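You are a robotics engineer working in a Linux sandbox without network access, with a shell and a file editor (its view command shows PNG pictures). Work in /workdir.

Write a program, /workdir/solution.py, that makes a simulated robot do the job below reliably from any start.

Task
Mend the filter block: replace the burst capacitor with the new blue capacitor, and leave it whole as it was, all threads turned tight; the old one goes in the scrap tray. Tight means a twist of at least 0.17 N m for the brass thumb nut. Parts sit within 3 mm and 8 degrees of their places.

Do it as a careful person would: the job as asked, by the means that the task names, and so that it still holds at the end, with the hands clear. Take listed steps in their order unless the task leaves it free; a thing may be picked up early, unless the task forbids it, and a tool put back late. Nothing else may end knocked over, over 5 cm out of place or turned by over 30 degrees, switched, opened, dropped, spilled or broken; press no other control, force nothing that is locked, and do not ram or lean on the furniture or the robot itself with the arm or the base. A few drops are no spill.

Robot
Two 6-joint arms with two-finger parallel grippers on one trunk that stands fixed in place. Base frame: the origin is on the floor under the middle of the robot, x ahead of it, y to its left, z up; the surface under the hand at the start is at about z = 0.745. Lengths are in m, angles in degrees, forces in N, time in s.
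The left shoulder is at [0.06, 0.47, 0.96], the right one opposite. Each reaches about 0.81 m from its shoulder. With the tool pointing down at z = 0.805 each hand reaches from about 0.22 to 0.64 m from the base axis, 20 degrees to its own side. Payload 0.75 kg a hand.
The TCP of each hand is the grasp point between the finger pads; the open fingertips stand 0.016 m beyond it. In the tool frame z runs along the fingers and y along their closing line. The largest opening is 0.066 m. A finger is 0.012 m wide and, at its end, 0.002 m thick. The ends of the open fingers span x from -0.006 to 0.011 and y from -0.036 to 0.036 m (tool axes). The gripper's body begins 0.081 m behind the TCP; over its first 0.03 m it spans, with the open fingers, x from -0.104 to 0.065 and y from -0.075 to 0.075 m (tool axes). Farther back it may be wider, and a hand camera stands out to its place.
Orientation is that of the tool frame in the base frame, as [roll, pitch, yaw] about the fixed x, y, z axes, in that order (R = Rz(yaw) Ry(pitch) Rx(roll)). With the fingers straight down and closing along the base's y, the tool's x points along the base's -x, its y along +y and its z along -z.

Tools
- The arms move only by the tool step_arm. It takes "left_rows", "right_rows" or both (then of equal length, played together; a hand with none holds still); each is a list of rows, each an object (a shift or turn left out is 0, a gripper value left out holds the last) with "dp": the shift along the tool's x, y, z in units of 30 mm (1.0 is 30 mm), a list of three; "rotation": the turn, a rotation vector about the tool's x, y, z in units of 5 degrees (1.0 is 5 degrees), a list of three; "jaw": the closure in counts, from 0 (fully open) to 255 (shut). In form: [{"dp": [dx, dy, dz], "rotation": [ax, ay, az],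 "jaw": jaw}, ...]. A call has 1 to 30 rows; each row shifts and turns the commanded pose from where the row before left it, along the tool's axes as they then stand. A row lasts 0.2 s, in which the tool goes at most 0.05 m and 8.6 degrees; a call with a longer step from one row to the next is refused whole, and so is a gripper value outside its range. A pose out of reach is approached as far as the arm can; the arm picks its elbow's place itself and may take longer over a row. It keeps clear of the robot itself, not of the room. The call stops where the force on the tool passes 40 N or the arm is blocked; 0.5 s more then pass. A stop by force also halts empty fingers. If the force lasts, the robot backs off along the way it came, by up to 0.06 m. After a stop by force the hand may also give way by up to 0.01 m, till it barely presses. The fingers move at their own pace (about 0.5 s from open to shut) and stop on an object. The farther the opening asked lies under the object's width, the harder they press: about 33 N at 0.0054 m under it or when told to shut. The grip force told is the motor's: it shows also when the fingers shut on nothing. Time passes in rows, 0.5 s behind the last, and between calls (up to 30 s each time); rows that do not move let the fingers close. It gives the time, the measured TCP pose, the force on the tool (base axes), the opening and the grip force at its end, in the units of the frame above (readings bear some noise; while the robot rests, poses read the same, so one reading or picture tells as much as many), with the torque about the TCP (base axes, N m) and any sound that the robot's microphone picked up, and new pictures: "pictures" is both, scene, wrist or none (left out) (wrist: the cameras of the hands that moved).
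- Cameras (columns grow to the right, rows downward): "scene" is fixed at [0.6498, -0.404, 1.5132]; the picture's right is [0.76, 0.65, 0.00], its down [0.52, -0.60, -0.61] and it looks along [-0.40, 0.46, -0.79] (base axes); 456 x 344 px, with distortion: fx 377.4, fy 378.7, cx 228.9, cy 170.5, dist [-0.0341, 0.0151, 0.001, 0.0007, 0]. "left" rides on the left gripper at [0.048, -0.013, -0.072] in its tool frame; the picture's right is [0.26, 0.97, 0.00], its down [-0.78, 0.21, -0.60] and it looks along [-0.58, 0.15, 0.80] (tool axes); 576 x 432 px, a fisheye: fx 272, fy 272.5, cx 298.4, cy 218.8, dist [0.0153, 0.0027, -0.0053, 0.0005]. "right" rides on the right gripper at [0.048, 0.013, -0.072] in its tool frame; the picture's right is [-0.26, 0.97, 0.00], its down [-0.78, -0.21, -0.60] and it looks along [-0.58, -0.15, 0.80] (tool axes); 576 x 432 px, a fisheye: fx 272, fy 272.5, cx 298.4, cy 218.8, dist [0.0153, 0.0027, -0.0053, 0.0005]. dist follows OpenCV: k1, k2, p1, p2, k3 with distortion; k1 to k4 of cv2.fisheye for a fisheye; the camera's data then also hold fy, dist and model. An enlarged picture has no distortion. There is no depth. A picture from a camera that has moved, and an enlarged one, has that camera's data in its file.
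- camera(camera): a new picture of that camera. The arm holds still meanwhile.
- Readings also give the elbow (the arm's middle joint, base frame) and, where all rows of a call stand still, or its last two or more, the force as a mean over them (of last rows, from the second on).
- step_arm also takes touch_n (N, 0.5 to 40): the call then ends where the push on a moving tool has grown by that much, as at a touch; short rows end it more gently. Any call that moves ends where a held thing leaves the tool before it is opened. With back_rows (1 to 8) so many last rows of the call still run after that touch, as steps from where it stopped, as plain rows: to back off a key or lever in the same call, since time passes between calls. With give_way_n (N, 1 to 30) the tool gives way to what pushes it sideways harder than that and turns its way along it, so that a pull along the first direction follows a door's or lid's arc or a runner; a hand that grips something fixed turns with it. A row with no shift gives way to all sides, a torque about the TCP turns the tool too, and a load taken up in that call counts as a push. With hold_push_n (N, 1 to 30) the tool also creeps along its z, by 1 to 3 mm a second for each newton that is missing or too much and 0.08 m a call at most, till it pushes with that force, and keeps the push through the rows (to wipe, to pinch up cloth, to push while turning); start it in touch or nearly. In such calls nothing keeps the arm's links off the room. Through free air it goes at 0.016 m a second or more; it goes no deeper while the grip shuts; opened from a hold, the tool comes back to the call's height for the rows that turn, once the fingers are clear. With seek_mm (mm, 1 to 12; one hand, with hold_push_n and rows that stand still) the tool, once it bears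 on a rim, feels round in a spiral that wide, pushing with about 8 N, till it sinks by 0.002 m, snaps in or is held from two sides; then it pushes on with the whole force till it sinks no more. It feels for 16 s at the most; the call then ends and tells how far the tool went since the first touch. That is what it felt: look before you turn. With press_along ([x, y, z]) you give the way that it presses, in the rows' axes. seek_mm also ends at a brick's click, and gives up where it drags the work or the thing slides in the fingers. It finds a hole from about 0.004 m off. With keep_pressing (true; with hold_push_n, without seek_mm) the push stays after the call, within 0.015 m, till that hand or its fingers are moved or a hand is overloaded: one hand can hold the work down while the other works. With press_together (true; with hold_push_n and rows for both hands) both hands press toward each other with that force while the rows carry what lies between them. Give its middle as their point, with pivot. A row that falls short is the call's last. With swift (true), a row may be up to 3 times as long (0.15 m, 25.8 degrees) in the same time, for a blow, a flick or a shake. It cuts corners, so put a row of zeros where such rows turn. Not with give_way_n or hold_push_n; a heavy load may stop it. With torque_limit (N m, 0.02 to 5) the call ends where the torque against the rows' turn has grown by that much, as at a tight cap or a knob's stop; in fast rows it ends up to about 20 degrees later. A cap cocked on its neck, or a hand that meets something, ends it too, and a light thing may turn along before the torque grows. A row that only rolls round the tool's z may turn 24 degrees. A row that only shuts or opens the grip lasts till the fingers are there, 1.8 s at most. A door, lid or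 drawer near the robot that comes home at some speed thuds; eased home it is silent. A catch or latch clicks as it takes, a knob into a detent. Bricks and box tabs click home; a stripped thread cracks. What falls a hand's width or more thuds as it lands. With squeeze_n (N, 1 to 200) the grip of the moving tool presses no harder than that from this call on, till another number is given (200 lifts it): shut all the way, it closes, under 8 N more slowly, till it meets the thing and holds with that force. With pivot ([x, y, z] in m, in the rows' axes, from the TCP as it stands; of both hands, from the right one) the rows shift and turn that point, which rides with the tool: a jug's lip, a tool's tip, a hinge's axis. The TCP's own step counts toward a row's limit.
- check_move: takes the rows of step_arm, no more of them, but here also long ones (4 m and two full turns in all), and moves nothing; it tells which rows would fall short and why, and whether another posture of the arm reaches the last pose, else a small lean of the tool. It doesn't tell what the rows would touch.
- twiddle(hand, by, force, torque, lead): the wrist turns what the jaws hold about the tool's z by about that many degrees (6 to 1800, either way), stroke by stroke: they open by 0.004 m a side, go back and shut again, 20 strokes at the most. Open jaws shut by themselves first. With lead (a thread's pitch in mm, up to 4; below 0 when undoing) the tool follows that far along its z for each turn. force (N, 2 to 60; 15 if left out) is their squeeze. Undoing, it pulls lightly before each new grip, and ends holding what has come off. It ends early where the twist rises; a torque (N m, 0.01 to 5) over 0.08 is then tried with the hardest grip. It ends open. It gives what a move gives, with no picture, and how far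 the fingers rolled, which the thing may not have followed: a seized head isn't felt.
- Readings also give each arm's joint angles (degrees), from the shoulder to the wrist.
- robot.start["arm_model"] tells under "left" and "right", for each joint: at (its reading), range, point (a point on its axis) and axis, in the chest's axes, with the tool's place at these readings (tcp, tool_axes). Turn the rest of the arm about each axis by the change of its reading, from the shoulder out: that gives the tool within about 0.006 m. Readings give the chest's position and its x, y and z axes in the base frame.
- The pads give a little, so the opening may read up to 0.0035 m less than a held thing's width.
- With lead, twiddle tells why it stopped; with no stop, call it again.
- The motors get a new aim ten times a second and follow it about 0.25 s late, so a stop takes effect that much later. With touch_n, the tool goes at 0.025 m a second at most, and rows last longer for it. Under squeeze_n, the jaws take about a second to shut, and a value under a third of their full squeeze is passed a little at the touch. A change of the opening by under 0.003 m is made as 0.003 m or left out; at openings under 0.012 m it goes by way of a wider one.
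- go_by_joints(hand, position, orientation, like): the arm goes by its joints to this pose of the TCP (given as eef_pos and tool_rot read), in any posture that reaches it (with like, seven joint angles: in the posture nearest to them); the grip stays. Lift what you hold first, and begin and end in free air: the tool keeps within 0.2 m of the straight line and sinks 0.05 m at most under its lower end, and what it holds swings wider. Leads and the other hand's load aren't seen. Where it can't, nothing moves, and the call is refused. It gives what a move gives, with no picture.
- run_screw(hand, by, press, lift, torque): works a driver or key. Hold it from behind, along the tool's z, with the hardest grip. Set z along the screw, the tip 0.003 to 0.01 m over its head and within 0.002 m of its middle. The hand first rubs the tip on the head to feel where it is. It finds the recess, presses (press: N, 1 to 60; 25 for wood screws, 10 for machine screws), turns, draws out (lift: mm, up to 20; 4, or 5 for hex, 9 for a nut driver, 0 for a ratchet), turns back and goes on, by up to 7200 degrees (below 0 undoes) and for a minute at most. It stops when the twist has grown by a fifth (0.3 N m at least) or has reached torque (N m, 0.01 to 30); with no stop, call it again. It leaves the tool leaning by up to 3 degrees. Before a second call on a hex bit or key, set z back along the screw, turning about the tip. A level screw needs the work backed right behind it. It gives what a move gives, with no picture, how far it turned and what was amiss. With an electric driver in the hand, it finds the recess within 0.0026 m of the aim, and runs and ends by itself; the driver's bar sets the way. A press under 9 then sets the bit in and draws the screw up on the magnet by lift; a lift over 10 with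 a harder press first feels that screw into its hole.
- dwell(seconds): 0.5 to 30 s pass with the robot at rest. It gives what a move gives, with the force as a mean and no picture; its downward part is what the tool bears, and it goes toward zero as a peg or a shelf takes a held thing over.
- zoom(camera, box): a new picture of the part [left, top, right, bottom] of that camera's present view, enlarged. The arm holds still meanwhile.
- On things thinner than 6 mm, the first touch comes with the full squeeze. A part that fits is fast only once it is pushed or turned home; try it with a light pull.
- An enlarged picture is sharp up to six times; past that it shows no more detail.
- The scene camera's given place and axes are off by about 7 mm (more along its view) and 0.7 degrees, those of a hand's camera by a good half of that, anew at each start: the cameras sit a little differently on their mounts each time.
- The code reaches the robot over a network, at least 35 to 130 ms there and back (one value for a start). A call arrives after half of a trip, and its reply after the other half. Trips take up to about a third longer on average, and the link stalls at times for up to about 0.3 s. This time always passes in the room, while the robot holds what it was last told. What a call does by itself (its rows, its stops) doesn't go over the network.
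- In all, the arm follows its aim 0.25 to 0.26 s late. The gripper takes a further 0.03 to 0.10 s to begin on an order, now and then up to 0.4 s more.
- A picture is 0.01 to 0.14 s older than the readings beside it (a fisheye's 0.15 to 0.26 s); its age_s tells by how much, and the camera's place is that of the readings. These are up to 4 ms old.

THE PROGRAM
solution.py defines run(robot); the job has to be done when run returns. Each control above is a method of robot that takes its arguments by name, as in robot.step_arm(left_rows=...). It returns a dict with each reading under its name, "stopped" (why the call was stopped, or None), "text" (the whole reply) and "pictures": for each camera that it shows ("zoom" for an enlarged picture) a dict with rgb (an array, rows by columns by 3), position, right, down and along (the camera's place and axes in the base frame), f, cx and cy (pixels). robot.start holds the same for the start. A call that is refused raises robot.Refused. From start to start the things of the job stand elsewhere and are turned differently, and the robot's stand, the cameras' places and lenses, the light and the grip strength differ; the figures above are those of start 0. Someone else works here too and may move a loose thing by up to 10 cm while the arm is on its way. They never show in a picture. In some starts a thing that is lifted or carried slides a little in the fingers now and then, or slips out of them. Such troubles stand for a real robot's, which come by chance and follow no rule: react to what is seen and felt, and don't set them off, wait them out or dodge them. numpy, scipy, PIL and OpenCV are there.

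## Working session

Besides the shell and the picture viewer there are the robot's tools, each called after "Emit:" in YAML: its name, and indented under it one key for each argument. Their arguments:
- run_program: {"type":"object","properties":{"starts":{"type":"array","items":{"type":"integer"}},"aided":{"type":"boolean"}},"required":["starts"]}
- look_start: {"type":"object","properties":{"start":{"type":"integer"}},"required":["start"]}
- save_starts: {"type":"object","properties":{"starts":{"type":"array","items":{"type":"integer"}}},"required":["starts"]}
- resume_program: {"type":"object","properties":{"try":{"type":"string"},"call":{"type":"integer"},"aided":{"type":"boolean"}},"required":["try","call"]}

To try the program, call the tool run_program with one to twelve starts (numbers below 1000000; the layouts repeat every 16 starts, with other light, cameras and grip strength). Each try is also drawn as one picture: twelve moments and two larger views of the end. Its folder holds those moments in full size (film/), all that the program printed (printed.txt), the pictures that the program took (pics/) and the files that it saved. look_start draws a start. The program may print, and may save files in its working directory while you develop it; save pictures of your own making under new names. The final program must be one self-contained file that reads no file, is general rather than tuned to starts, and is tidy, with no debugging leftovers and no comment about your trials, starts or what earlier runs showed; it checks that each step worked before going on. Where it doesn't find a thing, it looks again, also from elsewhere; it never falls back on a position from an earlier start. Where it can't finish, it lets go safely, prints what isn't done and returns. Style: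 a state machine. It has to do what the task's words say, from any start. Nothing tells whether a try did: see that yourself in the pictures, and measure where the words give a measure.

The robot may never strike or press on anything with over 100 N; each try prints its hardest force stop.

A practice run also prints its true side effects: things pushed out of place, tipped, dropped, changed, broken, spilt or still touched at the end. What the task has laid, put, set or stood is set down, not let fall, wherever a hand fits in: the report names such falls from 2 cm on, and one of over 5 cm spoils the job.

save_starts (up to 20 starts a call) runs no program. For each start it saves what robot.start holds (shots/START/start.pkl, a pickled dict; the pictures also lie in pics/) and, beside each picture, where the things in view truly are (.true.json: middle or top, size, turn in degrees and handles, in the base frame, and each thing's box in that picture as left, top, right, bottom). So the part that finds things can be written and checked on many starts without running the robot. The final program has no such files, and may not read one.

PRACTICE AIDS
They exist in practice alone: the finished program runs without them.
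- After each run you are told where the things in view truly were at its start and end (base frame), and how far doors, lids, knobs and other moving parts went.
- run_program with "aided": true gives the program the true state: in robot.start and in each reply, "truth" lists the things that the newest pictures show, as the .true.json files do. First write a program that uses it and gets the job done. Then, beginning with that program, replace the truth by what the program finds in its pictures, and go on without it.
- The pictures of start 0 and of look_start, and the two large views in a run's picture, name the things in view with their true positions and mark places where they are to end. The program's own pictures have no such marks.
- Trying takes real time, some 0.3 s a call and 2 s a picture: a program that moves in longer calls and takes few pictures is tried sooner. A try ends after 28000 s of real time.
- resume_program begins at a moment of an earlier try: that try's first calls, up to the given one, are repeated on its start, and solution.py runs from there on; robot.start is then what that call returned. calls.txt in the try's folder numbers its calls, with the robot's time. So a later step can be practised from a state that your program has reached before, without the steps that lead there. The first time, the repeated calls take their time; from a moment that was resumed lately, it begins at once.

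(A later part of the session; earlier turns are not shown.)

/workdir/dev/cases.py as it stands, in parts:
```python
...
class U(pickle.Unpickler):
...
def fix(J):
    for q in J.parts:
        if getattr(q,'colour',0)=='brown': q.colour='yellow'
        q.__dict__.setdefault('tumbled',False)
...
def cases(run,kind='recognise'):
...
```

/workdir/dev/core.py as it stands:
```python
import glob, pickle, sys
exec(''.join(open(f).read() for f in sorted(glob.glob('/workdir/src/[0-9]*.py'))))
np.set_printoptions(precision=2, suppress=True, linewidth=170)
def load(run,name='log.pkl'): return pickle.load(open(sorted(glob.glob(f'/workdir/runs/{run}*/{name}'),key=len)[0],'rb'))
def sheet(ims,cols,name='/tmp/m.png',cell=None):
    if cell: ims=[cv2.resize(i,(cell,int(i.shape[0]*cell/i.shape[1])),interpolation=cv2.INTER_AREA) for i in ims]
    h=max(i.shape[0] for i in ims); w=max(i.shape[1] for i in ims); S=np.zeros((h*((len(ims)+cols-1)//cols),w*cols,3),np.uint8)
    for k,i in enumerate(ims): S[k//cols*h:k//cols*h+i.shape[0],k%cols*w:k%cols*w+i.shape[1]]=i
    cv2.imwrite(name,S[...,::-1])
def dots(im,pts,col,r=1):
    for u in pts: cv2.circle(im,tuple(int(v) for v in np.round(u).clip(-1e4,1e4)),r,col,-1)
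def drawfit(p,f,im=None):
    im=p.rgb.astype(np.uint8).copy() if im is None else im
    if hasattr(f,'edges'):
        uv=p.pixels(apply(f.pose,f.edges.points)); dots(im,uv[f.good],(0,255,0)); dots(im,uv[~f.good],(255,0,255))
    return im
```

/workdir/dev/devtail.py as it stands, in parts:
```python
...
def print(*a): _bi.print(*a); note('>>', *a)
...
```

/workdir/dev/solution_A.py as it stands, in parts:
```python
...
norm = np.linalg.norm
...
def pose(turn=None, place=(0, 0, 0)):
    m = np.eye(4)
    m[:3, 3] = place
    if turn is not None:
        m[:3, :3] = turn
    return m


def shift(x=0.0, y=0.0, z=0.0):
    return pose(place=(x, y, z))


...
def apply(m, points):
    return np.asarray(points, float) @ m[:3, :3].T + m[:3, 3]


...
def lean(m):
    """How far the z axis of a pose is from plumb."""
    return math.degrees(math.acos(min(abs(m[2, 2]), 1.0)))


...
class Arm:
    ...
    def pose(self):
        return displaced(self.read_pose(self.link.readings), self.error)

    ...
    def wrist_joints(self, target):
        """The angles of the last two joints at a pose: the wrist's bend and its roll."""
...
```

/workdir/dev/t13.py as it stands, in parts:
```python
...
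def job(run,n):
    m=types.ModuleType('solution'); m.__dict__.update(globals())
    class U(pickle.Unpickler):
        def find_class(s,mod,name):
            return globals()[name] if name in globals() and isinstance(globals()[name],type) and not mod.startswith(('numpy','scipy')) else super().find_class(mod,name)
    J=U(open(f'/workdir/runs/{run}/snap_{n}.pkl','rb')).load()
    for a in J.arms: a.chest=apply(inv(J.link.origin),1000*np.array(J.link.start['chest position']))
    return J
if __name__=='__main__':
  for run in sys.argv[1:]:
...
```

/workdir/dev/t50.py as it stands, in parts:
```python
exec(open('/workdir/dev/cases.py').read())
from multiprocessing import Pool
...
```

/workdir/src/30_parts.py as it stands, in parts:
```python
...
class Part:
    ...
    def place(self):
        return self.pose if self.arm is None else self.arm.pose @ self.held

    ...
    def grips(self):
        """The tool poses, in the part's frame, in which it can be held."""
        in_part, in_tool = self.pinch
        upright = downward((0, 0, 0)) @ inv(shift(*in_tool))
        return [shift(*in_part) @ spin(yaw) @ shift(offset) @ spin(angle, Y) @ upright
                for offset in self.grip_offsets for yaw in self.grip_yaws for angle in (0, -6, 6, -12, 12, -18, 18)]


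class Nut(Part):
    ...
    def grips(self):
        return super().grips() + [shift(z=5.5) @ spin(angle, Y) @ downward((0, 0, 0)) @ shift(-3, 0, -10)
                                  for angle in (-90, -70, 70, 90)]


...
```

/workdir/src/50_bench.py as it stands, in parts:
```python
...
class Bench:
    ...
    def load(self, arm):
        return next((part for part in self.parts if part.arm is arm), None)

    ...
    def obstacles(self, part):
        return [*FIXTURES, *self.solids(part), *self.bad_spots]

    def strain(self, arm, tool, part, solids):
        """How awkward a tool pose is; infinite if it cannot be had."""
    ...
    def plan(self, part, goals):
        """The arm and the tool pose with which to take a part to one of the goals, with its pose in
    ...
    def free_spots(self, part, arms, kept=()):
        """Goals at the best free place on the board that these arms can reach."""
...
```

Emit:
run_program:
  starts: [18,21,27,31,84,86,88,93,205,206,208,211]
  aided: true

```text
start 18: the program ran to its end; ended at 721 s after 403 calls; force stops 0; side effects: none; picture: runs/053_start18/film.png
truly, at the start (base frame, m): grey filter cover middle [0.375, 0.03, 0.8], turned -90.0 degrees; blue capacitor middle [0.387, 0.226, 0.768], turned -55.0 degrees; brass thumb nut middle [0.375, 0.094, 0.823], turned -90.0 degrees; brass thumb nut middle [0.375, -0.034, 0.823], turned -90.0 degrees; scrap tray top [0.398, -0.195, 0.761], turned -90.0 degrees; filter block middle [0.403, 0.03, 0.793], turned -90.0 degrees; scrap tray middle [0.398, -0.195, 0.769], turned -90.0 degrees; filter board middle [0.388, 0.03, 0.761], turned -90.0 degrees; speaker plug middle [0.528, -0.17, 0.752], turned -177.0 degrees; dummy load middle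 [0.607, -0.09, 0.781], turned -90.0 degrees; spare preamp valve middle [0.585, 0.245, 0.798], turned -90.0 degrees; spare rectifier valve middle [0.58, 0.36, 0.815], turned -90.0 degrees; amplifier plug middle [0.705, 0.022, 0.793], turned -90.0 degrees; speaker lead middle [0.574, -0.315, 0.748]; valve rack middle [0.565, 0.3, 0.756], turned -90.0 degrees
truly, at the end (base frame, m): grey filter cover middle [0.374, 0.028, 0.8], turned -90.0 degrees; brass thumb nut middle [0.374, 0.093, 0.823], turned 71.0 degrees; brass thumb nut middle [0.374, -0.035, 0.823], turned 142.0 degrees; burst capacitor middle [0.419, -0.21, 0.772], turned -60.0 degrees; scrap tray top [0.398, -0.195, 0.761], turned -90.0 degrees; scrap tray middle [0.398, -0.195, 0.769], turned -90.0 degrees; blackened fuse middle [0.537, 0.215, 0.779], turned -90.0 degrees; valve rack middle [0.565, 0.3, 0.756], turned -90.0 degrees; spare preamp valve middle [0.585, 0.245, 0.798], turned -90.0 degrees; speaker lead middle [0.574, -0.315, 0.748]; speaker plug middle [0.528, -0.17, 0.752], turned -177.0 degrees; filter block middle [0.402, 0.029, 0.793], turned -90.0 degrees; filter board middle [0.388, 0.03, 0.761], turned -90.0 degrees; amplifier cord middle [0.661, -0.328, 0.768]
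truly, parts that move: test button slides from 0 (shut) to 2 (open) mm: -0 at the start, -0 to -0 on the way, -0 at the end; valve type knob turns from -50 (shut) to 100 (open) degrees: -0 at the start, -0 to -0 on the way, -0 at the end; bench outlet switch turns from -12 (shut) to 12 (open) degrees: -12 at the start, -12 to -12 on the way, -12 at the end; valve tester switch turns from -12 (shut) to 12 (open) degrees: -12 at the start, -12 to -12 on the way, -12 at the end

start 21: the program ran to its end; ended at 710 s after 378 calls; force stops 0; side effects: none; picture: runs/053_start21/film.png
truly, at the start (base frame, m): grey filter cover middle [0.375, 0.13, 0.8], turned -90.0 degrees; blue capacitor middle [0.339, 0.267, 0.768], turned 44.0 degrees; brass thumb nut middle [0.375, 0.194, 0.823], turned -90.0 degrees; brass thumb nut middle [0.375, 0.066, 0.823], turned -90.0 degrees; scrap tray top [0.398, -0.095, 0.761], turned -90.0 degrees; scrap tray middle [0.398, -0.095, 0.769], turned -90.0 degrees; filter block middle [0.403, 0.13, 0.793], turned -90.0 degrees; filter board middle [0.388, 0.13, 0.761], turned -90.0 degrees; speaker plug middle [0.528, -0.07, 0.752], turned -177.0 degrees; dummy load middle [0.608, 0.01, 0.781], turned -90.0 degrees; speaker lead middle [0.574, -0.215, 0.748]; spare preamp valve middle [0.585, 0.345, 0.798], turned -90.0 degrees; spare rectifier valve middle [0.58, 0.46, 0.815], turned -90.0 degrees; valve rack middle [0.565, 0.4, 0.756], turned -90.0 degrees; spare power valve middle [0.58, 0.52, 0.817], turned -90.0 degrees; amplifier plug middle [0.705, 0.122, 0.793], turned -90.0 degrees
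truly, at the end (base frame, m): grey filter cover middle [0.375, 0.13, 0.8], turned -90.0 degrees; brass thumb nut middle [0.374, 0.195, 0.823], turned 151.0 degrees; brass thumb nut middle [0.374, 0.067, 0.823], turned 126.0 degrees; burst capacitor middle [0.371, -0.082, 0.772], turned -151.0 degrees; scrap tray top [0.398, -0.095, 0.761], turned -90.0 degrees; filter block middle [0.402, 0.131, 0.793], turned -90.0 degrees; filter board middle [0.388, 0.13, 0.761], turned -90.0 degrees; spare preamp valve middle [0.585, 0.345, 0.798], turned -90.0 degrees; valve rack middle [0.565, 0.4, 0.756], turned -90.0 degrees; spare power valve middle [0.58, 0.52, 0.817], turned -90.0 degrees; scrap tray middle [0.398, -0.095, 0.769], turned -90.0 degrees; rectifier retainer middle [0.623, -0.537, 0.857], turned to -0.0 degrees (shut 0.0, open 14.0); speaker lead middle [0.574, -0.215, 0.748]; fuse cap middle [0.594, -0.65, 0.896], turned -91.0 degrees; rectifier valve middle [0.637, -0.547, 0.833], turned -91.0 degrees; left power valve retainer middle [0.622, -0.604, 0.857], turned to -0.0 degrees (shut 0.0, open 14.0)
truly, parts that move: test button slides from 0 (shut) to 2 (open) mm: -0 at the start, -0 to -0 on the way, -0 at the end; valve type knob turns from -50 (shut) to 100 (open) degrees: -0 at the start, -0 to -0 on the way, -0 at the end; bench outlet switch turns from -12 (shut) to 12 (open) degrees: -12 at the start, -12 to -12 on the way, -12 at the end; amplifier power switch turns from -18 (shut) to 18 (open) degrees: -18 at the start, -18 to -18 on the way, -18 at the end; rectifier retainer turns from 0 (shut) to 14 (open) degrees: -0 at the start, -0 to -0 on the way, -0 at the end; left power valve retainer turns from 0 (shut) to 14 (open) degrees: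 -0 at the start, -0 to -0 on the way, -0 at the end

start 27: the program ran to its end; ended at 661 s after 352 calls; force stops 0; side effects: none; picture: runs/053_start27/film.png
truly, at the start (base frame, m): grey filter cover middle [0.375, 0.08, 0.8], turned -90.0 degrees; blue capacitor middle [0.294, 0.128, 0.768], turned 177.0 degrees; brass thumb nut middle [0.375, 0.144, 0.823], turned -90.0 degrees; brass thumb nut middle [0.375, 0.016, 0.823], turned -90.0 degrees; scrap tray top [0.398, -0.145, 0.761], turned -90.0 degrees; scrap tray middle [0.398, -0.145, 0.769], turned -90.0 degrees; filter block middle [0.403, 0.08, 0.793], turned -90.0 degrees; filter board middle [0.388, 0.08, 0.761], turned -90.0 degrees; speaker plug middle [0.528, -0.12, 0.752], turned -177.0 degrees; spare preamp valve middle [0.585, 0.295, 0.798], turned -90.0 degrees; dummy load middle [0.608, -0.04, 0.781], turned -90.0 degrees; speaker lead middle [0.574, -0.265, 0.748]; spare rectifier valve middle [0.58, 0.41, 0.815], turned -90.0 degrees; valve rack middle [0.565, 0.35, 0.756], turned -90.0 degrees; test button middle [0.717, 0.255, 0.822], slid to -0.0 (shut 0.0, open 0.002); amplifier cord middle [0.661, -0.278, 0.768]
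truly, at the end (base frame, m): grey filter cover middle [0.375, 0.078, 0.8], turned -90.0 degrees; brass thumb nut middle [0.374, 0.143, 0.823], turned 155.0 degrees; brass thumb nut middle [0.374, 0.015, 0.823], turned 124.0 degrees; burst capacitor middle [0.415, -0.163, 0.772], turned 120.0 degrees; scrap tray top [0.398, -0.145, 0.761], turned -90.0 degrees; scrap tray middle [0.398, -0.145, 0.769], turned -90.0 degrees; blackened fuse middle [0.537, 0.265, 0.779], turned -90.0 degrees; valve rack middle [0.565, 0.35, 0.756], turned -90.0 degrees; spare preamp valve middle [0.585, 0.295, 0.798], turned -90.0 degrees; speaker lead middle [0.574, -0.265, 0.748]; filter block middle [0.402, 0.079, 0.793], turned -90.0 degrees; filter board middle [0.388, 0.08, 0.761], turned -90.0 degrees; rectifier retainer middle [0.623, -0.587, 0.857], turned to -0.0 degrees (shut 0.0, open 14.0); speaker plug middle [0.528, -0.12, 0.752], turned -177.0 degrees; rectifier valve middle [0.637, -0.597, 0.833], turned -91.0 degrees; amplifier cord middle [0.661, -0.278, 0.768]
truly, parts that move: test button slides from 0 (shut) to 2 (open) mm: -0 at the start, -0 to -0 on the way, -0 at the end; bench outlet switch turns from -12 (shut) to 12 (open) degrees: -12 at the start, -12 to -12 on the way, -12 at the end; valve type knob turns from -50 (shut) to 100 (open) degrees: -0 at the start, -0 to -0 on the way, -0 at the end; rectifier retainer turns from 0 (shut) to 14 (open) degrees: -0 at the start, -0 to -0 on the way, -0 at the end

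start 31: the program ran to its end; ended at 722 s after 392 calls; force stops 0; side effects: none; picture: runs/053_start31/film.png
truly, at the start (base frame, m): grey filter cover middle [0.325, 0.03, 0.8], turned -90.0 degrees; blue capacitor middle [0.399, 0.248, 0.768], turned -138.0 degrees; brass thumb nut middle [0.325, 0.094, 0.823], turned -90.0 degrees; brass thumb nut middle [0.325, -0.034, 0.823], turned -90.0 degrees; scrap tray top [0.348, -0.195, 0.761], turned -90.0 degrees; filter block middle [0.353, 0.03, 0.793], turned -90.0 degrees; scrap tray middle [0.348, -0.195, 0.769], turned -90.0 degrees; filter board middle [0.338, 0.03, 0.761], turned -90.0 degrees; speaker plug middle [0.478, -0.17, 0.752], turned -177.0 degrees; dummy load middle [0.557, -0.09, 0.781], turned -90.0 degrees; spare preamp valve middle [0.535, 0.245, 0.798], turned -90.0 degrees; spare rectifier valve middle [0.53, 0.36, 0.815], turned -90.0 degrees; valve rack middle [0.515, 0.3, 0.756], turned -90.0 degrees; amplifier plug middle [0.655, 0.022, 0.793], turned -90.0 degrees; speaker lead middle [0.524, -0.315, 0.748]; test button middle [0.667, 0.205, 0.822], slid to -0.0 (shut 0.0, open 0.002)
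truly, at the end (base frame, m): grey filter cover middle [0.325, 0.03, 0.8], turned -90.0 degrees; brass thumb nut middle [0.324, 0.093, 0.823], turned 168.0 degrees; brass thumb nut middle [0.324, -0.035, 0.823], turned 142.0 degrees; burst capacitor middle [0.324, -0.182, 0.772], turned -30.0 degrees; scrap tray top [0.348, -0.195, 0.761], turned -90.0 degrees; spare rectifier valve middle [0.53, 0.36, 0.815], turned -90.0 degrees; spare power valve middle [0.53, 0.42, 0.817], turned -90.0 degrees; scrap tray middle [0.348, -0.195, 0.769], turned -90.0 degrees; valve rack middle [0.515, 0.3, 0.756], turned -90.0 degrees; speaker lead middle [0.524, -0.315, 0.748]; speaker plug middle [0.478, -0.17, 0.752], turned -177.0 degrees; glass beaker middle [0.58, 0.505, 0.8], turned -90.0 degrees; amplifier cord middle [0.611, -0.328, 0.768]; filter block middle [0.352, 0.029, 0.793], turned -90.0 degrees; filter board middle [0.338, 0.03, 0.761], turned -90.0 degrees; insulated screwdriver middle [0.678, -0.485, 0.755], turned 103.0 degrees
truly, parts that move: test button slides from 0 (shut) to 2 (open) mm: -0 at the start, -0 to -0 on the way, -0 at the end; valve type knob turns from -50 (shut) to 100 (open) degrees: -0 at the start, -0 to -0 on the way, -0 at the end; valve tester switch turns from -12 (shut) to 12 (open) degrees: -12 at the start, -12 to -12 on the way, -12 at the end; bench outlet switch turns from -12 (shut) to 12 (open) degrees: -12 at the start, -12 to -12 on the way, -12 at the end; rectifier retainer turns from 0 (shut) to 14 (open) degrees: -0 at the start, -0 to -0 on the way, -0 at the end

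start 84: the program ran to its end; ended at 503 s after 232 calls; force stops 0; side effects: none; picture: runs/053_start84/film.png
truly, at the start (base frame, m): grey filter cover middle [0.425, -0.02, 0.8], turned -90.0 degrees; blue capacitor middle [0.411, 0.216, 0.768], turned 60.0 degrees; brass thumb nut middle [0.425, 0.044, 0.823], turned -90.0 degrees; brass thumb nut middle [0.425, -0.084, 0.823], turned -90.0 degrees; scrap tray top [0.448, -0.245, 0.761], turned -90.0 degrees; filter block middle [0.453, -0.02, 0.793], turned -90.0 degrees; filter board middle [0.438, -0.02, 0.761], turned -90.0 degrees; scrap tray middle [0.448, -0.245, 0.769], turned -90.0 degrees; spare preamp valve middle [0.635, 0.195, 0.798], turned -90.0 degrees; spare rectifier valve middle [0.63, 0.31, 0.815], turned -90.0 degrees; valve rack middle [0.615, 0.25, 0.756], turned -90.0 degrees; speaker plug middle [0.578, -0.22, 0.752], turned -177.0 degrees; spare power valve middle [0.63, 0.37, 0.817], turned -90.0 degrees; dummy load middle [0.657, -0.14, 0.781], turned -90.0 degrees; test button middle [0.767, 0.155, 0.822], slid to -0.0 (shut 0.0, open 0.002); valve type knob middle [0.761, 0.27, 0.829], turned to -0.0 degrees (shut -50.0, open 100.0)
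truly, at the end (base frame, m): grey filter cover middle [0.35, -0.216, 0.775], turned -90.0 degrees; blue capacitor middle [0.424, 0.018, 0.797], turned -90.0 degrees; blue capacitor middle [0.424, -0.02, 0.797], turned -89.0 degrees; blue capacitor middle [0.424, -0.058, 0.797], turned -90.0 degrees; brass thumb nut middle [0.347, 0.001, 0.762], turned 174.0 degrees; brass thumb nut middle [0.347, -0.049, 0.762], turned 142.0 degrees; burst capacitor middle [0.423, -0.256, 0.772], turned -60.0 degrees; scrap tray top [0.448, -0.245, 0.761], turned -90.0 degrees; scrap tray middle [0.448, -0.245, 0.769], turned -90.0 degrees; spare power valve middle [0.63, 0.37, 0.817], turned -90.0 degrees; spare rectifier valve middle [0.63, 0.31, 0.815], turned -90.0 degrees; speaker plug middle [0.578, -0.22, 0.752], turned -177.0 degrees; speaker lead middle [0.624, -0.365, 0.748]; valve rack middle [0.615, 0.25, 0.756], turned -90.0 degrees; spare preamp valve middle [0.635, 0.195, 0.798], turned -90.0 degrees; filter block middle [0.452, -0.02, 0.793], turned -90.0 degrees
truly, parts that move: test button slides from 0 (shut) to 2 (open) mm: -0 at the start, -0 to -0 on the way, -0 at the end; valve type knob turns from -50 (shut) to 100 (open) degrees: -0 at the start, -0 to -0 on the way, -0 at the end; bench outlet switch turns from -12 (shut) to 12 (open) degrees: -12 at the start, -12 to -12 on the way, -12 at the end
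put_aside: the right hand was stopped: stopped in row 4 (right hand): the held thing left the tool; the commanded pose is now the measured one
seat_cover: neither hand can take the cover where it has to go
seat_cover: neither hand can take the cover where it has to go
seat_cover: neither hand can take the cover where it has to go
seat_cover: neither hand can take the cover where it has to go
seat_cover: neither hand can take the cover where it has to go
seat_cover: neither hand can take the cover where it has to go
seat_cover: neither hand can take the cover where it has to go
seat_cover: neither hand can take the cover where it has to go
Not done: the cover is not on the block
Not done: the left nut is not tight
Not done: the right nut is not tight

start 86: the program ran to its end; ended at 424 s after 162 calls; force stops 0; side effects: none; picture: runs/053_start86/film.png
truly, at the start (base frame, m): grey filter cover middle [0.425, 0.03, 0.8], turned -90.0 degrees; blue capacitor middle [0.35, 0.137, 0.768], turned -171.0 degrees; brass thumb nut middle [0.425, 0.094, 0.823], turned -90.0 degrees; brass thumb nut middle [0.425, -0.034, 0.823], turned -90.0 degrees; scrap tray top [0.448, -0.195, 0.761], turned -90.0 degrees; filter block middle [0.453, 0.03, 0.793], turned -90.0 degrees; filter board middle [0.438, 0.03, 0.761], turned -90.0 degrees; blackened fuse middle [0.587, 0.215, 0.779], turned -90.0 degrees; spare preamp valve middle [0.635, 0.245, 0.798], turned -90.0 degrees; scrap tray middle [0.448, -0.195, 0.769], turned -90.0 degrees; valve rack middle [0.615, 0.3, 0.756], turned -90.0 degrees; spare rectifier valve middle [0.63, 0.36, 0.815], turned -90.0 degrees; speaker plug middle [0.578, -0.17, 0.752], turned -177.0 degrees; test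 button middle [0.767, 0.205, 0.822], slid to -0.0 (shut 0.0, open 0.002); dummy load middle [0.658, -0.09, 0.781], turned -90.0 degrees; bench outlet switch middle [0.759, 0.1, 0.784], turned to -12.0 degrees (shut -12.0, open 12.0)
truly, at the end (base frame, m): grey filter cover middle [0.433, 0.034, 0.811], turned -90.0 degrees; blue capacitor middle [0.424, 0.068, 0.797], turned -90.0 degrees; blue capacitor middle [0.35, 0.137, 0.768], turned -171.0 degrees; blue capacitor middle [0.424, -0.008, 0.797], turned -90.0 degrees; brass thumb nut middle [0.398, 0.189, 0.762], turned 173.0 degrees; brass thumb nut middle [0.346, 0.007, 0.762], turned 143.0 degrees; burst capacitor middle [0.424, 0.03, 0.797], turned -90.0 degrees; scrap tray top [0.448, -0.195, 0.761], turned -90.0 degrees; scrap tray middle [0.448, -0.195, 0.769], turned -90.0 degrees; spare power valve middle [0.63, 0.42, 0.817], turned -90.0 degrees; spare rectifier valve middle [0.63, 0.36, 0.815], turned -90.0 degrees; blackened fuse middle [0.587, 0.215, 0.779], turned -90.0 degrees; valve rack middle [0.615, 0.3, 0.756], turned -90.0 degrees; speaker lead middle [0.624, -0.315, 0.748]; speaker plug middle [0.578, -0.17, 0.752], turned -177.0 degrees; spare preamp valve middle [0.635, 0.245, 0.798], turned -90.0 degrees
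truly, parts that move: test button slides from 0 (shut) to 2 (open) mm: -0 at the start, -0 to -0 on the way, -0 at the end; bench outlet switch turns from -12 (shut) to 12 (open) degrees: -12 at the start, -12 to -12 on the way, -12 at the end; valve type knob turns from -50 (shut) to 100 (open) degrees: -0 at the start, -0 to -0 on the way, -0 at the end
put_aside: the left hand was stopped: stopped in row 1 (left hand): the held thing left the tool; the commanded pose is now the measured one
put_aside: neither hand can take the cover where it has to go
put_aside: neither hand can take the cover where it has to go
put_aside: neither hand can take the cover where it has to go
put_aside: neither hand can take the cover where it has to go
put_aside: neither hand can take the cover where it has to go
put_aside: neither hand can take the cover where it has to go
put_aside: neither hand can take the cover where it has to go
Not done: the burst capacitor is not in the scrap tray
Not done: the new capacitor is not in its clips
Not done: the cover is not on the block
Not done: the left nut is not tight
Not done: the right nut is not tight

start 88: the program ran to its end; ended at 764 s after 409 calls; force stops 0; side effects: none; picture: runs/053_start88/film.png
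truly, at the start (base frame, m): grey filter cover middle [0.375, 0.03, 0.8], turned -90.0 degrees; blue capacitor middle [0.293, 0.071, 0.768], turned -38.0 degrees; brass thumb nut middle [0.375, 0.094, 0.823], turned -90.0 degrees; brass thumb nut middle [0.375, -0.034, 0.823], turned -90.0 degrees; scrap tray top [0.398, -0.195, 0.761], turned -90.0 degrees; scrap tray middle [0.398, -0.195, 0.769], turned -90.0 degrees; speaker plug middle [0.528, -0.17, 0.752], turned -177.0 degrees; filter block middle [0.403, 0.03, 0.793], turned -90.0 degrees; filter board middle [0.388, 0.03, 0.761], turned -90.0 degrees; dummy load middle [0.607, -0.09, 0.781], turned -90.0 degrees; speaker lead middle [0.574, -0.315, 0.748]; blackened fuse middle [0.537, 0.215, 0.779], turned -90.0 degrees; glass fuse middle [0.537, 0.26, 0.779], turned -90.0 degrees; spare preamp valve middle [0.585, 0.245, 0.798], turned -90.0 degrees; amplifier cord middle [0.661, -0.328, 0.768]; amplifier plug middle [0.705, 0.022, 0.793], turned -90.0 degrees
truly, at the end (base frame, m): grey filter cover middle [0.374, 0.031, 0.8], turned -90.0 degrees; brass thumb nut middle [0.374, 0.094, 0.823], turned 126.0 degrees; brass thumb nut middle [0.374, -0.034, 0.823], turned 152.0 degrees; burst capacitor middle [0.419, -0.208, 0.772], turned -60.0 degrees; scrap tray top [0.398, -0.195, 0.761], turned -90.0 degrees; scrap tray middle [0.398, -0.195, 0.769], turned -90.0 degrees; spare power valve middle [0.58, 0.42, 0.817], turned -90.0 degrees; spare rectifier valve middle [0.58, 0.36, 0.815], turned -90.0 degrees; valve rack middle [0.565, 0.3, 0.756], turned -90.0 degrees; blackened fuse middle [0.537, 0.215, 0.779], turned -90.0 degrees; speaker lead middle [0.574, -0.315, 0.748]; spare preamp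 valve middle [0.585, 0.245, 0.798], turned -90.0 degrees; speaker plug middle [0.528, -0.17, 0.752], turned -177.0 degrees; glass beaker middle [0.63, 0.505, 0.8], turned -90.0 degrees; amplifier cord middle [0.661, -0.328, 0.768]; filter block middle [0.402, 0.03, 0.793], turned -90.0 degrees
truly, parts that move: test button slides from 0 (shut) to 2 (open) mm: -0 at the start, -0 to -0 on the way, -0 at the end; bench outlet switch turns from -12 (shut) to 12 (open) degrees: -12 at the start, -12 to -12 on the way, -12 at the end; valve type knob turns from -50 (shut) to 100 (open) degrees: -0 at the start, -0 to -0 on the way, -0 at the end
seat_cover: the cover is not in the fingers
seat_nut: the right hand was stopped: stopped in row 4 (right hand): the held thing left the tool; the commanded pose is now the measured one

start 93: the program ran to its end; ended at 711 s after 379 calls; force stops 0; side effects: none; picture: runs/053_start93/film.png
truly, at the start (base frame, m): grey filter cover middle [0.425, 0.03, 0.8], turned -90.0 degrees; blue capacitor middle [0.347, 0.036, 0.768], turned -103.0 degrees; brass thumb nut middle [0.425, 0.094, 0.823], turned -90.0 degrees; brass thumb nut middle [0.425, -0.034, 0.823], turned -90.0 degrees; scrap tray top [0.448, -0.195, 0.761], turned -90.0 degrees; filter block middle [0.453, 0.03, 0.793], turned -90.0 degrees; filter board middle [0.438, 0.03, 0.761], turned -90.0 degrees; spare preamp valve middle [0.635, 0.245, 0.798], turned -90.0 degrees; valve rack middle [0.615, 0.3, 0.756], turned -90.0 degrees; spare rectifier valve middle [0.63, 0.36, 0.815], turned -90.0 degrees; scrap tray middle [0.448, -0.195, 0.769], turned -90.0 degrees; dummy load middle [0.658, -0.09, 0.781], turned -90.0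 degrees; test button middle [0.767, 0.205, 0.822], slid to -0.0 (shut 0.0, open 0.002); bench outlet switch middle [0.759, 0.1, 0.784], turned to -12.0 degrees (shut -12.0, open 12.0); amplifier plug middle [0.755, 0.022, 0.793], turned -90.0 degrees; valve type knob middle [0.761, 0.32, 0.829], turned to -0.0 degrees (shut -50.0, open 100.0)
truly, at the end (base frame, m): grey filter cover middle [0.424, 0.028, 0.8], turned -90.0 degrees; brass thumb nut middle [0.424, 0.093, 0.823], turned 131.0 degrees; brass thumb nut middle [0.424, -0.035, 0.823], turned 160.0 degrees; burst capacitor middle [0.467, -0.209, 0.772], turned 120.0 degrees; scrap tray top [0.448, -0.195, 0.761], turned -90.0 degrees; scrap tray middle [0.448, -0.195, 0.769], turned -90.0 degrees; spare rectifier valve middle [0.63, 0.36, 0.815], turned -90.0 degrees; glass fuse middle [0.587, 0.26, 0.779], turned -90.0 degrees; blackened fuse middle [0.587, 0.215, 0.779], turned -90.0 degrees; valve rack middle [0.615, 0.3, 0.756], turned -90.0 degrees; speaker lead middle [0.624, -0.315, 0.748]; spare preamp valve middle [0.635, 0.245, 0.798], turned -90.0 degrees; speaker plug middle [0.578, -0.17, 0.752], turned -177.0 degrees; filter block middle [0.452, 0.029, 0.793], turned -90.0 degrees; filter board middle [0.438, 0.03, 0.761], turned -90.0 degrees
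truly, parts that move: test button slides from 0 (shut) to 2 (open) mm: -0 at the start, -0 to -0 on the way, -0 at the end; bench outlet switch turns from -12 (shut) to 12 (open) degrees: -12 at the start, -12 to -12 on the way, -12 at the end; valve type knob turns from -50 (shut) to 100 (open) degrees: -0 at the start, -0 to -0 on the way, -0 at the end

start 205: the program ran to its end; ended at 700 s after 382 calls; force stops 0; side effects: none; picture: runs/053_start205/film.png
truly, at the start (base frame, m): grey filter cover middle [0.425, 0.03, 0.8], turned -90.0 degrees; blue capacitor middle [0.347, 0.036, 0.768], turned -103.0 degrees; brass thumb nut middle [0.425, 0.094, 0.823], turned -90.0 degrees; brass thumb nut middle [0.425, -0.034, 0.823], turned -90.0 degrees; scrap tray top [0.448, -0.195, 0.761], turned -90.0 degrees; filter block middle [0.453, 0.03, 0.793], turned -90.0 degrees; filter board middle [0.438, 0.03, 0.761], turned -90.0 degrees; spare preamp valve middle [0.635, 0.245, 0.798], turned -90.0 degrees; scrap tray middle [0.448, -0.195, 0.769], turned -90.0 degrees; spare rectifier valve middle [0.63, 0.36, 0.815], turned -90.0 degrees; valve rack middle [0.615, 0.3, 0.756], turned -90.0 degrees; spare power valve middle [0.63, 0.42, 0.817], turned -90.0 degrees
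truly, at the end (base frame, m): grey filter cover middle [0.425, 0.028, 0.8], turned -90.0 degrees; brass thumb nut middle [0.424, 0.093, 0.823], turned 128.0 degrees; brass thumb nut middle [0.424, -0.035, 0.823], turned 114.0 degrees; burst capacitor middle [0.466, -0.211, 0.772], turned 120.0 degrees; scrap tray top [0.448, -0.195, 0.761], turned -90.0 degrees; scrap tray middle [0.448, -0.195, 0.769], turned -90.0 degrees; spare rectifier valve middle [0.63, 0.36, 0.815], turned -90.0 degrees; glass fuse middle [0.587, 0.26, 0.779], turned -90.0 degrees; blackened fuse middle [0.587, 0.215, 0.779], turned -90.0 degrees; valve rack middle [0.615, 0.3, 0.756], turned -90.0 degrees; speaker lead middle [0.624, -0.315, 0.748]; spare preamp valve middle [0.635, 0.245, 0.798], turned -90.0 degrees; speaker plug middle [0.578, -0.17, 0.752], turned -177.0 degrees; filter block middle [0.452, 0.029, 0.793], turned -90.0 degrees; filter board middle [0.438, 0.03, 0.761], turned -90.0 degrees
truly, parts that move: test button slides from 0 (shut) to 2 (open) mm: -0 at the start, -0 to -0 on the way, -0 at the end; valve type knob turns from -50 (shut) to 100 (open) degrees: -0 at the start, -0 to -0 on the way, -0 at the end; bench outlet switch turns from -12 (shut) to 12 (open) degrees: -12 at the start, -12 to -12 on the way, -12 at the end
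seat_nut: the right hand was stopped: stopped in row 5 (right hand): the held thing left the tool; the commanded pose is now the measured one

start 206: the program ran to its end; ended at 858 s after 487 calls; force stops 0; side effects: none; picture: runs/053_start206/film.png
truly, at the start (base frame, m): grey filter cover middle [0.425, 0.03, 0.8], turned -90.0 degrees; blue capacitor middle [0.404, 0.181, 0.768], turned -11.0 degrees; brass thumb nut middle [0.425, 0.094, 0.823], turned -90.0 degrees; brass thumb nut middle [0.425, -0.034, 0.823], turned -90.0 degrees; scrap tray top [0.448, -0.195, 0.761], turned -90.0 degrees; scrap tray middle [0.448, -0.195, 0.769], turned -90.0 degrees; filter block middle [0.453, 0.03, 0.793], turned -90.0 degrees; filter board middle [0.438, 0.03, 0.761], turned -90.0 degrees; spare preamp valve middle [0.635, 0.245, 0.798], turned -90.0 degrees; spare rectifier valve middle [0.63, 0.36, 0.815], turned -90.0 degrees; valve rack middle [0.615, 0.3, 0.756], turned -90.0 degrees; speaker plug middle [0.578, -0.17, 0.752], turned -177.0 degrees; spare power valve middle [0.63, 0.42, 0.817], turned -90.0 degrees; dummy load middle [0.658, -0.09, 0.781], turned -90.0 degrees
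truly, at the end (base frame, m): grey filter cover middle [0.424, 0.028, 0.8], turned -90.0 degrees; brass thumb nut middle [0.424, 0.092, 0.823], turned 124.0 degrees; brass thumb nut middle [0.424, -0.036, 0.823], turned 156.0 degrees; burst capacitor middle [0.467, -0.217, 0.772], turned 118.0 degrees; scrap tray top [0.448, -0.196, 0.761], turned -90.0 degrees; scrap tray middle [0.448, -0.196, 0.769], turned -90.0 degrees; spare power valve middle [0.63, 0.42, 0.817], turned -90.0 degrees; spare rectifier valve middle [0.63, 0.36, 0.815], turned -90.0 degrees; glass fuse middle [0.587, 0.26, 0.779], turned -90.0 degrees; valve rack middle [0.615, 0.3, 0.756], turned -90.0 degrees; speaker lead middle [0.624, -0.315, 0.748]; spare preamp valve middle [0.635, 0.245, 0.798], turned -90.0 degrees; speaker plug middle [0.578, -0.17, 0.752], turned -177.0 degrees; glass beaker middle [0.68, 0.505, 0.8], turned -90.0 degrees; filter block middle [0.452, 0.028, 0.793], turned -90.0 degrees
truly, parts that move: test button slides from 0 (shut) to 2 (open) mm: -0 at the start, -0 to -0 on the way, -0 at the end; valve type knob turns from -50 (shut) to 100 (open) degrees: -0 at the start, -0 to -0 on the way, -0 at the end; bench outlet switch turns from -12 (shut) to 12 (open) degrees: -12 at the start, -12 to -12 on the way, -12 at the end
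seat_nut: the left hand was stopped: stopped in row 5 (left hand): the held thing left the tool; the commanded pose is now the measured one
seat_nut: the left nut is upside down
seat_nut: the left hand was stopped: stopped in row 4 (left hand): the held thing left the tool; the commanded pose is now the measured one

start 208: the program ran to its end; ended at 733 s after 396 calls; force stops 0; side effects: none; picture: runs/053_start208/film.png
truly, at the start (base frame, m): grey filter cover middle [0.375, 0.03, 0.8], turned -90.0 degrees; blue capacitor middle [0.472, 0.245, 0.768], turned 171.0 degrees; brass thumb nut middle [0.375, 0.094, 0.823], turned -90.0 degrees; brass thumb nut middle [0.375, -0.034, 0.823], turned -90.0 degrees; scrap tray top [0.398, -0.195, 0.761], turned -90.0 degrees; scrap tray middle [0.398, -0.195, 0.769], turned -90.0 degrees; filter block middle [0.403, 0.03, 0.793], turned -90.0 degrees; filter board middle [0.388, 0.03, 0.761], turned -90.0 degrees; speaker plug middle [0.528, -0.17, 0.752], turned -177.0 degrees; dummy load middle [0.607, -0.09, 0.781], turned -90.0 degrees; speaker lead middle [0.574, -0.315, 0.748]; spare preamp valve middle [0.585, 0.245, 0.798], turned -90.0 degrees; spare rectifier valve middle [0.58, 0.36, 0.815], turned -90.0 degrees; valve rack middle [0.565, 0.3, 0.756], turned -90.0 degrees; amplifier plug middle [0.705, 0.022, 0.793], turned -90.0 degrees; amplifier cord middle [0.661, -0.328, 0.768]
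truly, at the end (base frame, m): grey filter cover middle [0.375, 0.028, 0.8], turned -90.0 degrees; brass thumb nut middle [0.374, 0.093, 0.823], turned 128.0 degrees; brass thumb nut middle [0.374, -0.035, 0.823], turned 157.0 degrees; burst capacitor middle [0.418, -0.207, 0.772], turned -60.0 degrees; scrap tray top [0.398, -0.196, 0.761], turned -90.0 degrees; scrap tray middle [0.398, -0.196, 0.769], turned -90.0 degrees; spare power valve middle [0.58, 0.42, 0.817], turned -90.0 degrees; spare rectifier valve middle [0.58, 0.36, 0.815], turned -90.0 degrees; valve rack middle [0.565, 0.3, 0.756], turned -90.0 degrees; blackened fuse middle [0.537, 0.215, 0.779], turned -90.0 degrees; spare preamp valve middle [0.585, 0.245, 0.798], turned -90.0 degrees; speaker lead middle [0.574, -0.315, 0.748]; speaker plug middle [0.528, -0.17, 0.752], turned -177.0 degrees; amplifier cord middle [0.661, -0.328, 0.768]; filter block middle [0.402, 0.028, 0.793], turned -90.0 degrees; filter board middle [0.388, 0.029, 0.761], turned -90.0 degrees
truly, parts that move: test button slides from 0 (shut) to 2 (open) mm: -0 at the start, -0 to -0 on the way, -0 at the end; valve type knob turns from -50 (shut) to 100 (open) degrees: -0 at the start, -0 to -0 on the way, -0 at the end; bench outlet switch turns from -12 (shut) to 12 (open) degrees: -12 at the start, -12 to -12 on the way, -12 at the end; valve tester switch turns from -12 (shut) to 12 (open) degrees: -12 at the start, -12 to -12 on the way, -12 at the end
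put_aside: the left hand was stopped: stopped in row 1 (left hand): the held thing left the tool; the commanded pose is now the measured one

start 211: the program ran to its end; ended at 715 s after 380 calls; force stops 0; side effects: none; picture: runs/053_start211/film.png
truly, at the start (base frame, m): grey filter cover middle [0.425, 0.08, 0.8], turned -90.0 degrees; blue capacitor middle [0.344, 0.152, 0.768], turned -86.0 degrees; brass thumb nut middle [0.425, 0.144, 0.823], turned -90.0 degrees; brass thumb nut middle [0.425, 0.016, 0.823], turned -90.0 degrees; scrap tray top [0.448, -0.145, 0.761], turned -90.0 degrees; filter block middle [0.453, 0.08, 0.793], turned -90.0 degrees; scrap tray middle [0.448, -0.145, 0.769], turned -90.0 degrees; filter board middle [0.438, 0.08, 0.761], turned -90.0 degrees; spare preamp valve middle [0.635, 0.295, 0.798], turned -90.0 degrees; spare rectifier valve middle [0.63, 0.41, 0.815], turned -90.0 degrees; valve rack middle [0.615, 0.35, 0.756], turned -90.0 degrees; speaker plug middle [0.578, -0.12, 0.752], turned -177.0 degrees; spare power valve middle [0.63, 0.47, 0.817], turned -90.0 degrees; test button middle [0.767, 0.255, 0.822], slid to -0.0 (shut 0.0, open 0.002); dummy load middle [0.658, -0.04, 0.781], turned -90.0 degrees; valve type knob middle [0.761, 0.37, 0.829], turned to -0.0 degrees (shut -50.0, open 100.0)
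truly, at the end (base frame, m): grey filter cover middle [0.424, 0.082, 0.8], turned -89.0 degrees; brass thumb nut middle [0.424, 0.145, 0.823], turned 157.0 degrees; brass thumb nut middle [0.424, 0.017, 0.823], turned -173.0 degrees; burst capacitor middle [0.424, -0.136, 0.772], turned -151.0 degrees; scrap tray top [0.447, -0.144, 0.761], turned -90.0 degrees; scrap tray middle [0.447, -0.144, 0.769], turned -90.0 degrees; valve rack middle [0.615, 0.35, 0.756], turned -90.0 degrees; spare preamp valve middle [0.635, 0.295, 0.798], turned -90.0 degrees; filter block middle [0.452, 0.081, 0.793], turned -90.0 degrees; filter board middle [0.437, 0.081, 0.761], turned -90.0 degrees; speaker lead middle [0.624, -0.265, 0.748]; rectifier retainer middle [0.673, -0.587, 0.857], turned to -0.0 degrees (shut 0.0, open 14.0)
truly, parts that move: test button slides from 0 (shut) to 2 (open) mm: -0 at the start, -0 to -0 on the way, -0 at the end; valve type knob turns from -50 (shut) to 100 (open) degrees: -0 at the start, -0 to -0 on the way, -0 at the end; bench outlet switch turns from -12 (shut) to 12 (open) degrees: -12 at the start, -12 to -12 on the way, -12 at the end; rectifier retainer turns from 0 (shut) to 14 (open) degrees: -0 at the start, -0 to -0 on the way, -0 at the end
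```

```bash
cd /workdir; python3 dev/sum.py 053_start84 053_start86 | cut -c1-400 | grep -v "^ *$" | grep -v neither | head -20; grep -E "recognise cover|examine.*cover|regard.*cover" runs/053_start84/trace.txt | head -5 | cut -c1-220; grep -E "recognise cover|examine.*cover|regard.*cover|recognise scrap" runs/053_start84/trace.txt | tail -3 | cut -c1-220; echo; grep -E "recognise cover|examine.*cover|regard.*cover" runs/053_start86/trace.txt | head -6 | cut -c1-220
```

```text
053_start84 t=503 real 1106 cpu 126 gr0 un8 pa50 un59 pa101 pa110 r126 pa128 i147 so150 ct174 sn177 sc205 r205 sc208 r211 sc212 r214 sc215 r217 sc218 r220 sc221 r223 sc224 r226 sc227 gu229 f230
   STOP@126 SND@126:thud 
   !! t=272 put_aside: the right hand was stopped: stopped in row 4 (right hand): the held thing left the tool; the commanded pose is now the measured one
   !! t=489 Not done: the cover is not on the block
   !! t=489 Not done: the left nut is not tight
   !! t=489 Not done: the right nut is not tight
053_start86 t=424 real 931 cpu 162 gr0 un8 pa49 un57 pa101 pa110 r125 pa126 r129 pa130 r134 pa135 r139 pa140 r144 pa145 r149 pa150 r154 pa155 gu159 f160
   STOP@125 
   !! t=271 put_aside: the left hand was stopped: stopped in row 1 (left hand): the held thing left the tool; the commanded pose is now the measured one
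   !! t=406 Not done: the burst capacitor is not in the scrap tray
   !! t=406 Not done: the new capacitor is not in its clips
   !! t=406 Not done: the cover is not on the block
   !! t=406 Not done: the left nut is not tight
   !! t=406 Not done: the right nut is not tight
    recognise cover True share 0.91 of 1 [ -77.39 -198.57  -22.24] yaw 0 lean 0.0 <grey fi [-77, -197, -43] -90.0 0>
    recognise cover True share 0.95 of 1 [ -77.41 -199.01  -22.77] yaw 0 lean 0.3 <grey fi [-77, -197, -43] -90.0 0>
    recognise cover True share 0.94 of 1 [ -78.2  -200.    -22.54] yaw -0 lean 0.3 <grey fi [-77, -197, -43] -90.0 0>
    regard #143 cover True share 0.96 of 1 held [ 2.6  -0.51 -0.33] change [-0.49 -0.51  0.01 -0.35 -0.02 -0.25] place [ -76.49 -198.41   -0.28] <grey fi [-76, -195, -21] -89.0 0>
    recognise cover True share 0.95 of 1 [ -75.2  -197.85  -22.85] yaw -0 lean 0.0 <grey fi [-74, -196, -43] -90.0 0>
    recognise cover True share 0.93 of 1 [ -75.31 -197.68  -23.22] yaw -0 lean 0.1 <grey fi [-74, -196, -43] -90.0 0>
    recognise cover True share 0.93 of 1 [ -75.31 -197.7   -23.19] yaw -0 lean 0.0 <grey fi [-74, -196, -43] -90.0 0>
    recognise cover True share 0.93 of 1 [ -75.25 -197.7   -23.27] yaw -0 lean 0.1 <grey fi [-74, -196, -43] -90.0 0>

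    examine #129 cover at [-4.  3. -2.] True share 0.97 of 2 0s [16.56  4.25  8.9 ] axis [ 0.42 -0.    0.91] <grey fi [9, 4, -7] -90.0 25>
    recognise cover True no fit [16.56  4.25  8.9 ] yaw 0 lean 24.6 <grey fi [9, 4, -7] -90.0 25>
    examine #133 cover at [17.  4. 22.] False share 0.48 of 15 1s  <grey fi [9, 4, -7] -90.0 25>
    examine #134 cover at [20. 24. -2.] True share 0.97 of 2 0s [16.66  4.35  9.04] axis [ 0.42 -0.    0.91] <grey fi [9, 4, -7] -90.0 25>
    recognise cover True no fit [16.66  4.35  9.04] yaw 0 lean 24.6 <grey fi [9, 4, -7] -90.0 25>
    examine #138 cover at [17.  4. 22.] False share 0.45 of 15 1s  <grey fi [9, 4, -7] -90.0 25>
```

```bash
cd /workdir; cat > dev/t52.py <<'E'
exec(open('/workdir/dev/cases.py').read())
def snap(run,n):
    J=U(open(f'/workdir/runs/{run}/snap_{n}.pkl','rb')).load(); fix(J)
    for p in J.parts: p.__dict__.setdefault('balked',0)
    return J
def why(J,arm,tool,part):
    span=max(arm.span(tool),arm.span(shift(z=part.lift)@tool)); b,r=arm.wrist_joints(tool)
    return f'lean {lean(tool):.0f} trunk {norm((apply(tool,arm.wrist)-arm.chest)[:2]):.0f} span {span:.0f} bend {b:.0f} roll {r:.0f} strain {J.strain(arm,tool,part,J.obstacles(part)):.1f}'
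if __name__=='__main__':
  for run,n in (('053_start84',208),('053_start84',205),('053_start86',130)):
    J=snap(run,n); c=J.cover; print(run,n,c.pose[:3,3],c.lost,[(p.name,p.place[:3,3].round()) for p in (*J.nuts,J.tray)],[a.error for a in J.arms],len(J.bad_spots))
    if n==205: continue
    for arm in J.arms:
        for k,g in enumerate(c.grips()):
            if k%7 in (0,5,6) and (abs(arm.wrist_joints(c.pose@g)[1])<165): print(arm.name,k,why(J,arm,c.pose@g,c),'| home',why(J,arm,g,c))
    for arms in (J.arms,J.arms[:1],J.arms[1:]): print([s[:3,3] for s in J.free_spots(c,arms)], J.plan(c,J.free_spots(c,arms)) is not None)
E
python3 dev/t52.py
```

```text
053_start84 208 [ -75.31 -199.1   -25.  ] True [('left nut', array([-78.,  21., -61.])), ('right nut', array([-77., -29., -61.])), ('scrap tray', array([  22., -226.,  -52.]))] [array([  1.14, -10.11,  -0.37,  -1.53,   0.34,  -1.21]), array([-0.35, -9.5 ,  2.6 ,  0.55,  1.77, -0.05])] 0
left 0 lean 0 trunk 418 span 755 bend 92 roll -23 strain inf | home lean 0 trunk 427 span 622 bend 95 roll -37 strain inf
left 5 lean 18 trunk 387 span 694 bend 76 roll -26 strain inf | home lean 18 trunk 428 span 570 bend 62 roll -45 strain 5.0
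left 6 lean 18 trunk 456 span 814 bend 108 roll -22 strain inf | home lean 18 trunk 436 span 673 bend 109 roll -35 strain inf
left 7 lean 0 trunk 416 span 751 bend 92 roll 157 strain inf | home lean 0 trunk 427 span 619 bend 95 roll 143 strain inf
left 12 lean 18 trunk 454 span 810 bend 108 roll 158 strain inf | home lean 18 trunk 435 span 670 bend 109 roll 144 strain inf
left 13 lean 18 trunk 385 span 691 bend 76 roll 154 strain inf | home lean 18 trunk 428 span 567 bend 61 roll 134 strain 5.8
right 0 lean 0 trunk 418 span 383 bend 43 roll 130 strain 69.0 | home lean 0 trunk 427 span 583 bend 77 roll 141 strain 2.0
right 5 lean 18 trunk 387 span 428 bend 61 roll 145 strain 74.5 | home lean 18 trunk 428 span 633 bend 109 roll 142 strain inf
right 6 lean 18 trunk 456 span 343 bend 31 roll 96 strain 74.0 | home lean 18 trunk 436 span 533 bend 53 roll 128 strain 5.8
right 7 lean 0 trunk 416 span 386 bend 43 roll -49 strain 68.5 | home lean 0 trunk 427 span 586 bend 78 roll -39 strain 1.8
right 12 lean 18 trunk 454 span 345 bend 31 roll -83 strain 73.3 | home lean 18 trunk 435 span 536 bend 53 roll -51 strain 5.0
right 13 lean 18 trunk 385 span 431 bend 61 roll -34 strain 74.5 | home lean 18 trunk 428 span 636 bend 109 roll -38 strain inf
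[] False
[array([-52., 220., -25.])] False
[array([ -77., -200.,  -25.])] False
053_start84 205 [ -75.31 -199.1   -25.  ] True [('left nut', array([-78.,  21., -61.])), ('right nut', array([-77., -29., -61.])), ('scrap tray', array([  22., -226.,  -52.]))] [array([  1.14, -10.11,  -0.37,  -1.53,   0.34,  -1.21]), array([-0.35, -9.5 ,  2.6 ,  0.55,  1.77, -0.05])] 0
053_start86 130 [16.56  4.25 22.  ] True [('left nut', array([-26., 160., -61.])), ('right nut', array([-78., -22., -61.])), ('scrap tray', array([  22., -225.,  -56.]))] [array([  7.58, -11.26,   1.22,  -1.22,  -0.65,   2.4 ]), array([10.13, -1.21,  0.53,  1.8 , -0.84, -0.23])] 0
left 0 lean 0 trunk 451 span 594 bend 88 roll -40 strain 3.8 | home lean 0 trunk 434 span 583 bend 82 roll -39 strain 1.1
left 5 lean 18 trunk 458 span 547 bend 60 roll -51 strain 5.0 | home lean 18 trunk 441 span 535 bend 55 roll -50 strain 5.0
left 6 lean 18 trunk 453 span 640 bend 110 roll -39 strain inf | home lean 18 trunk 437 span 630 bend 109 roll -37 strain inf
left 7 lean 0 trunk 451 span 591 bend 87 roll 139 strain 4.0 | home lean 0 trunk 435 span 580 bend 80 roll 141 strain 1.4
left 12 lean 18 trunk 453 span 637 bend 110 roll 141 strain inf | home lean 18 trunk 437 span 627 bend 109 roll 142 strain inf
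left 13 lean 18 trunk 459 span 544 bend 59 roll 129 strain 5.8 | home lean 18 trunk 442 span 532 bend 55 roll 129 strain 5.8
right 0 lean 0 trunk 451 span 641 bend 97 roll 141 strain inf | home lean 0 trunk 434 span 624 bend 95 roll 142 strain inf
right 5 lean 18 trunk 458 span 690 bend 110 roll 142 strain inf | home lean 18 trunk 441 span 674 bend 109 roll 143 strain inf
right 6 lean 18 trunk 453 span 591 bend 69 roll 133 strain 8.5 | home lean 18 trunk 437 span 573 bend 62 roll 133 strain 5.8
right 7 lean 0 trunk 451 span 644 bend 97 roll -39 strain inf | home lean 0 trunk 435 span 627 bend 95 roll -38 strain inf
right 12 lean 18 trunk 453 span 594 bend 70 roll -46 strain 8.3 | home lean 18 trunk 437 span 576 bend 62 roll -47 strain 5.0
right 13 lean 18 trunk 459 span 692 bend 110 roll -38 strain inf | home lean 18 trunk 442 span 677 bend 109 roll -37 strain inf
[] False
[array([ 18., 250., -25.])] True
[array([ -77., -200.,  -25.])] True
```

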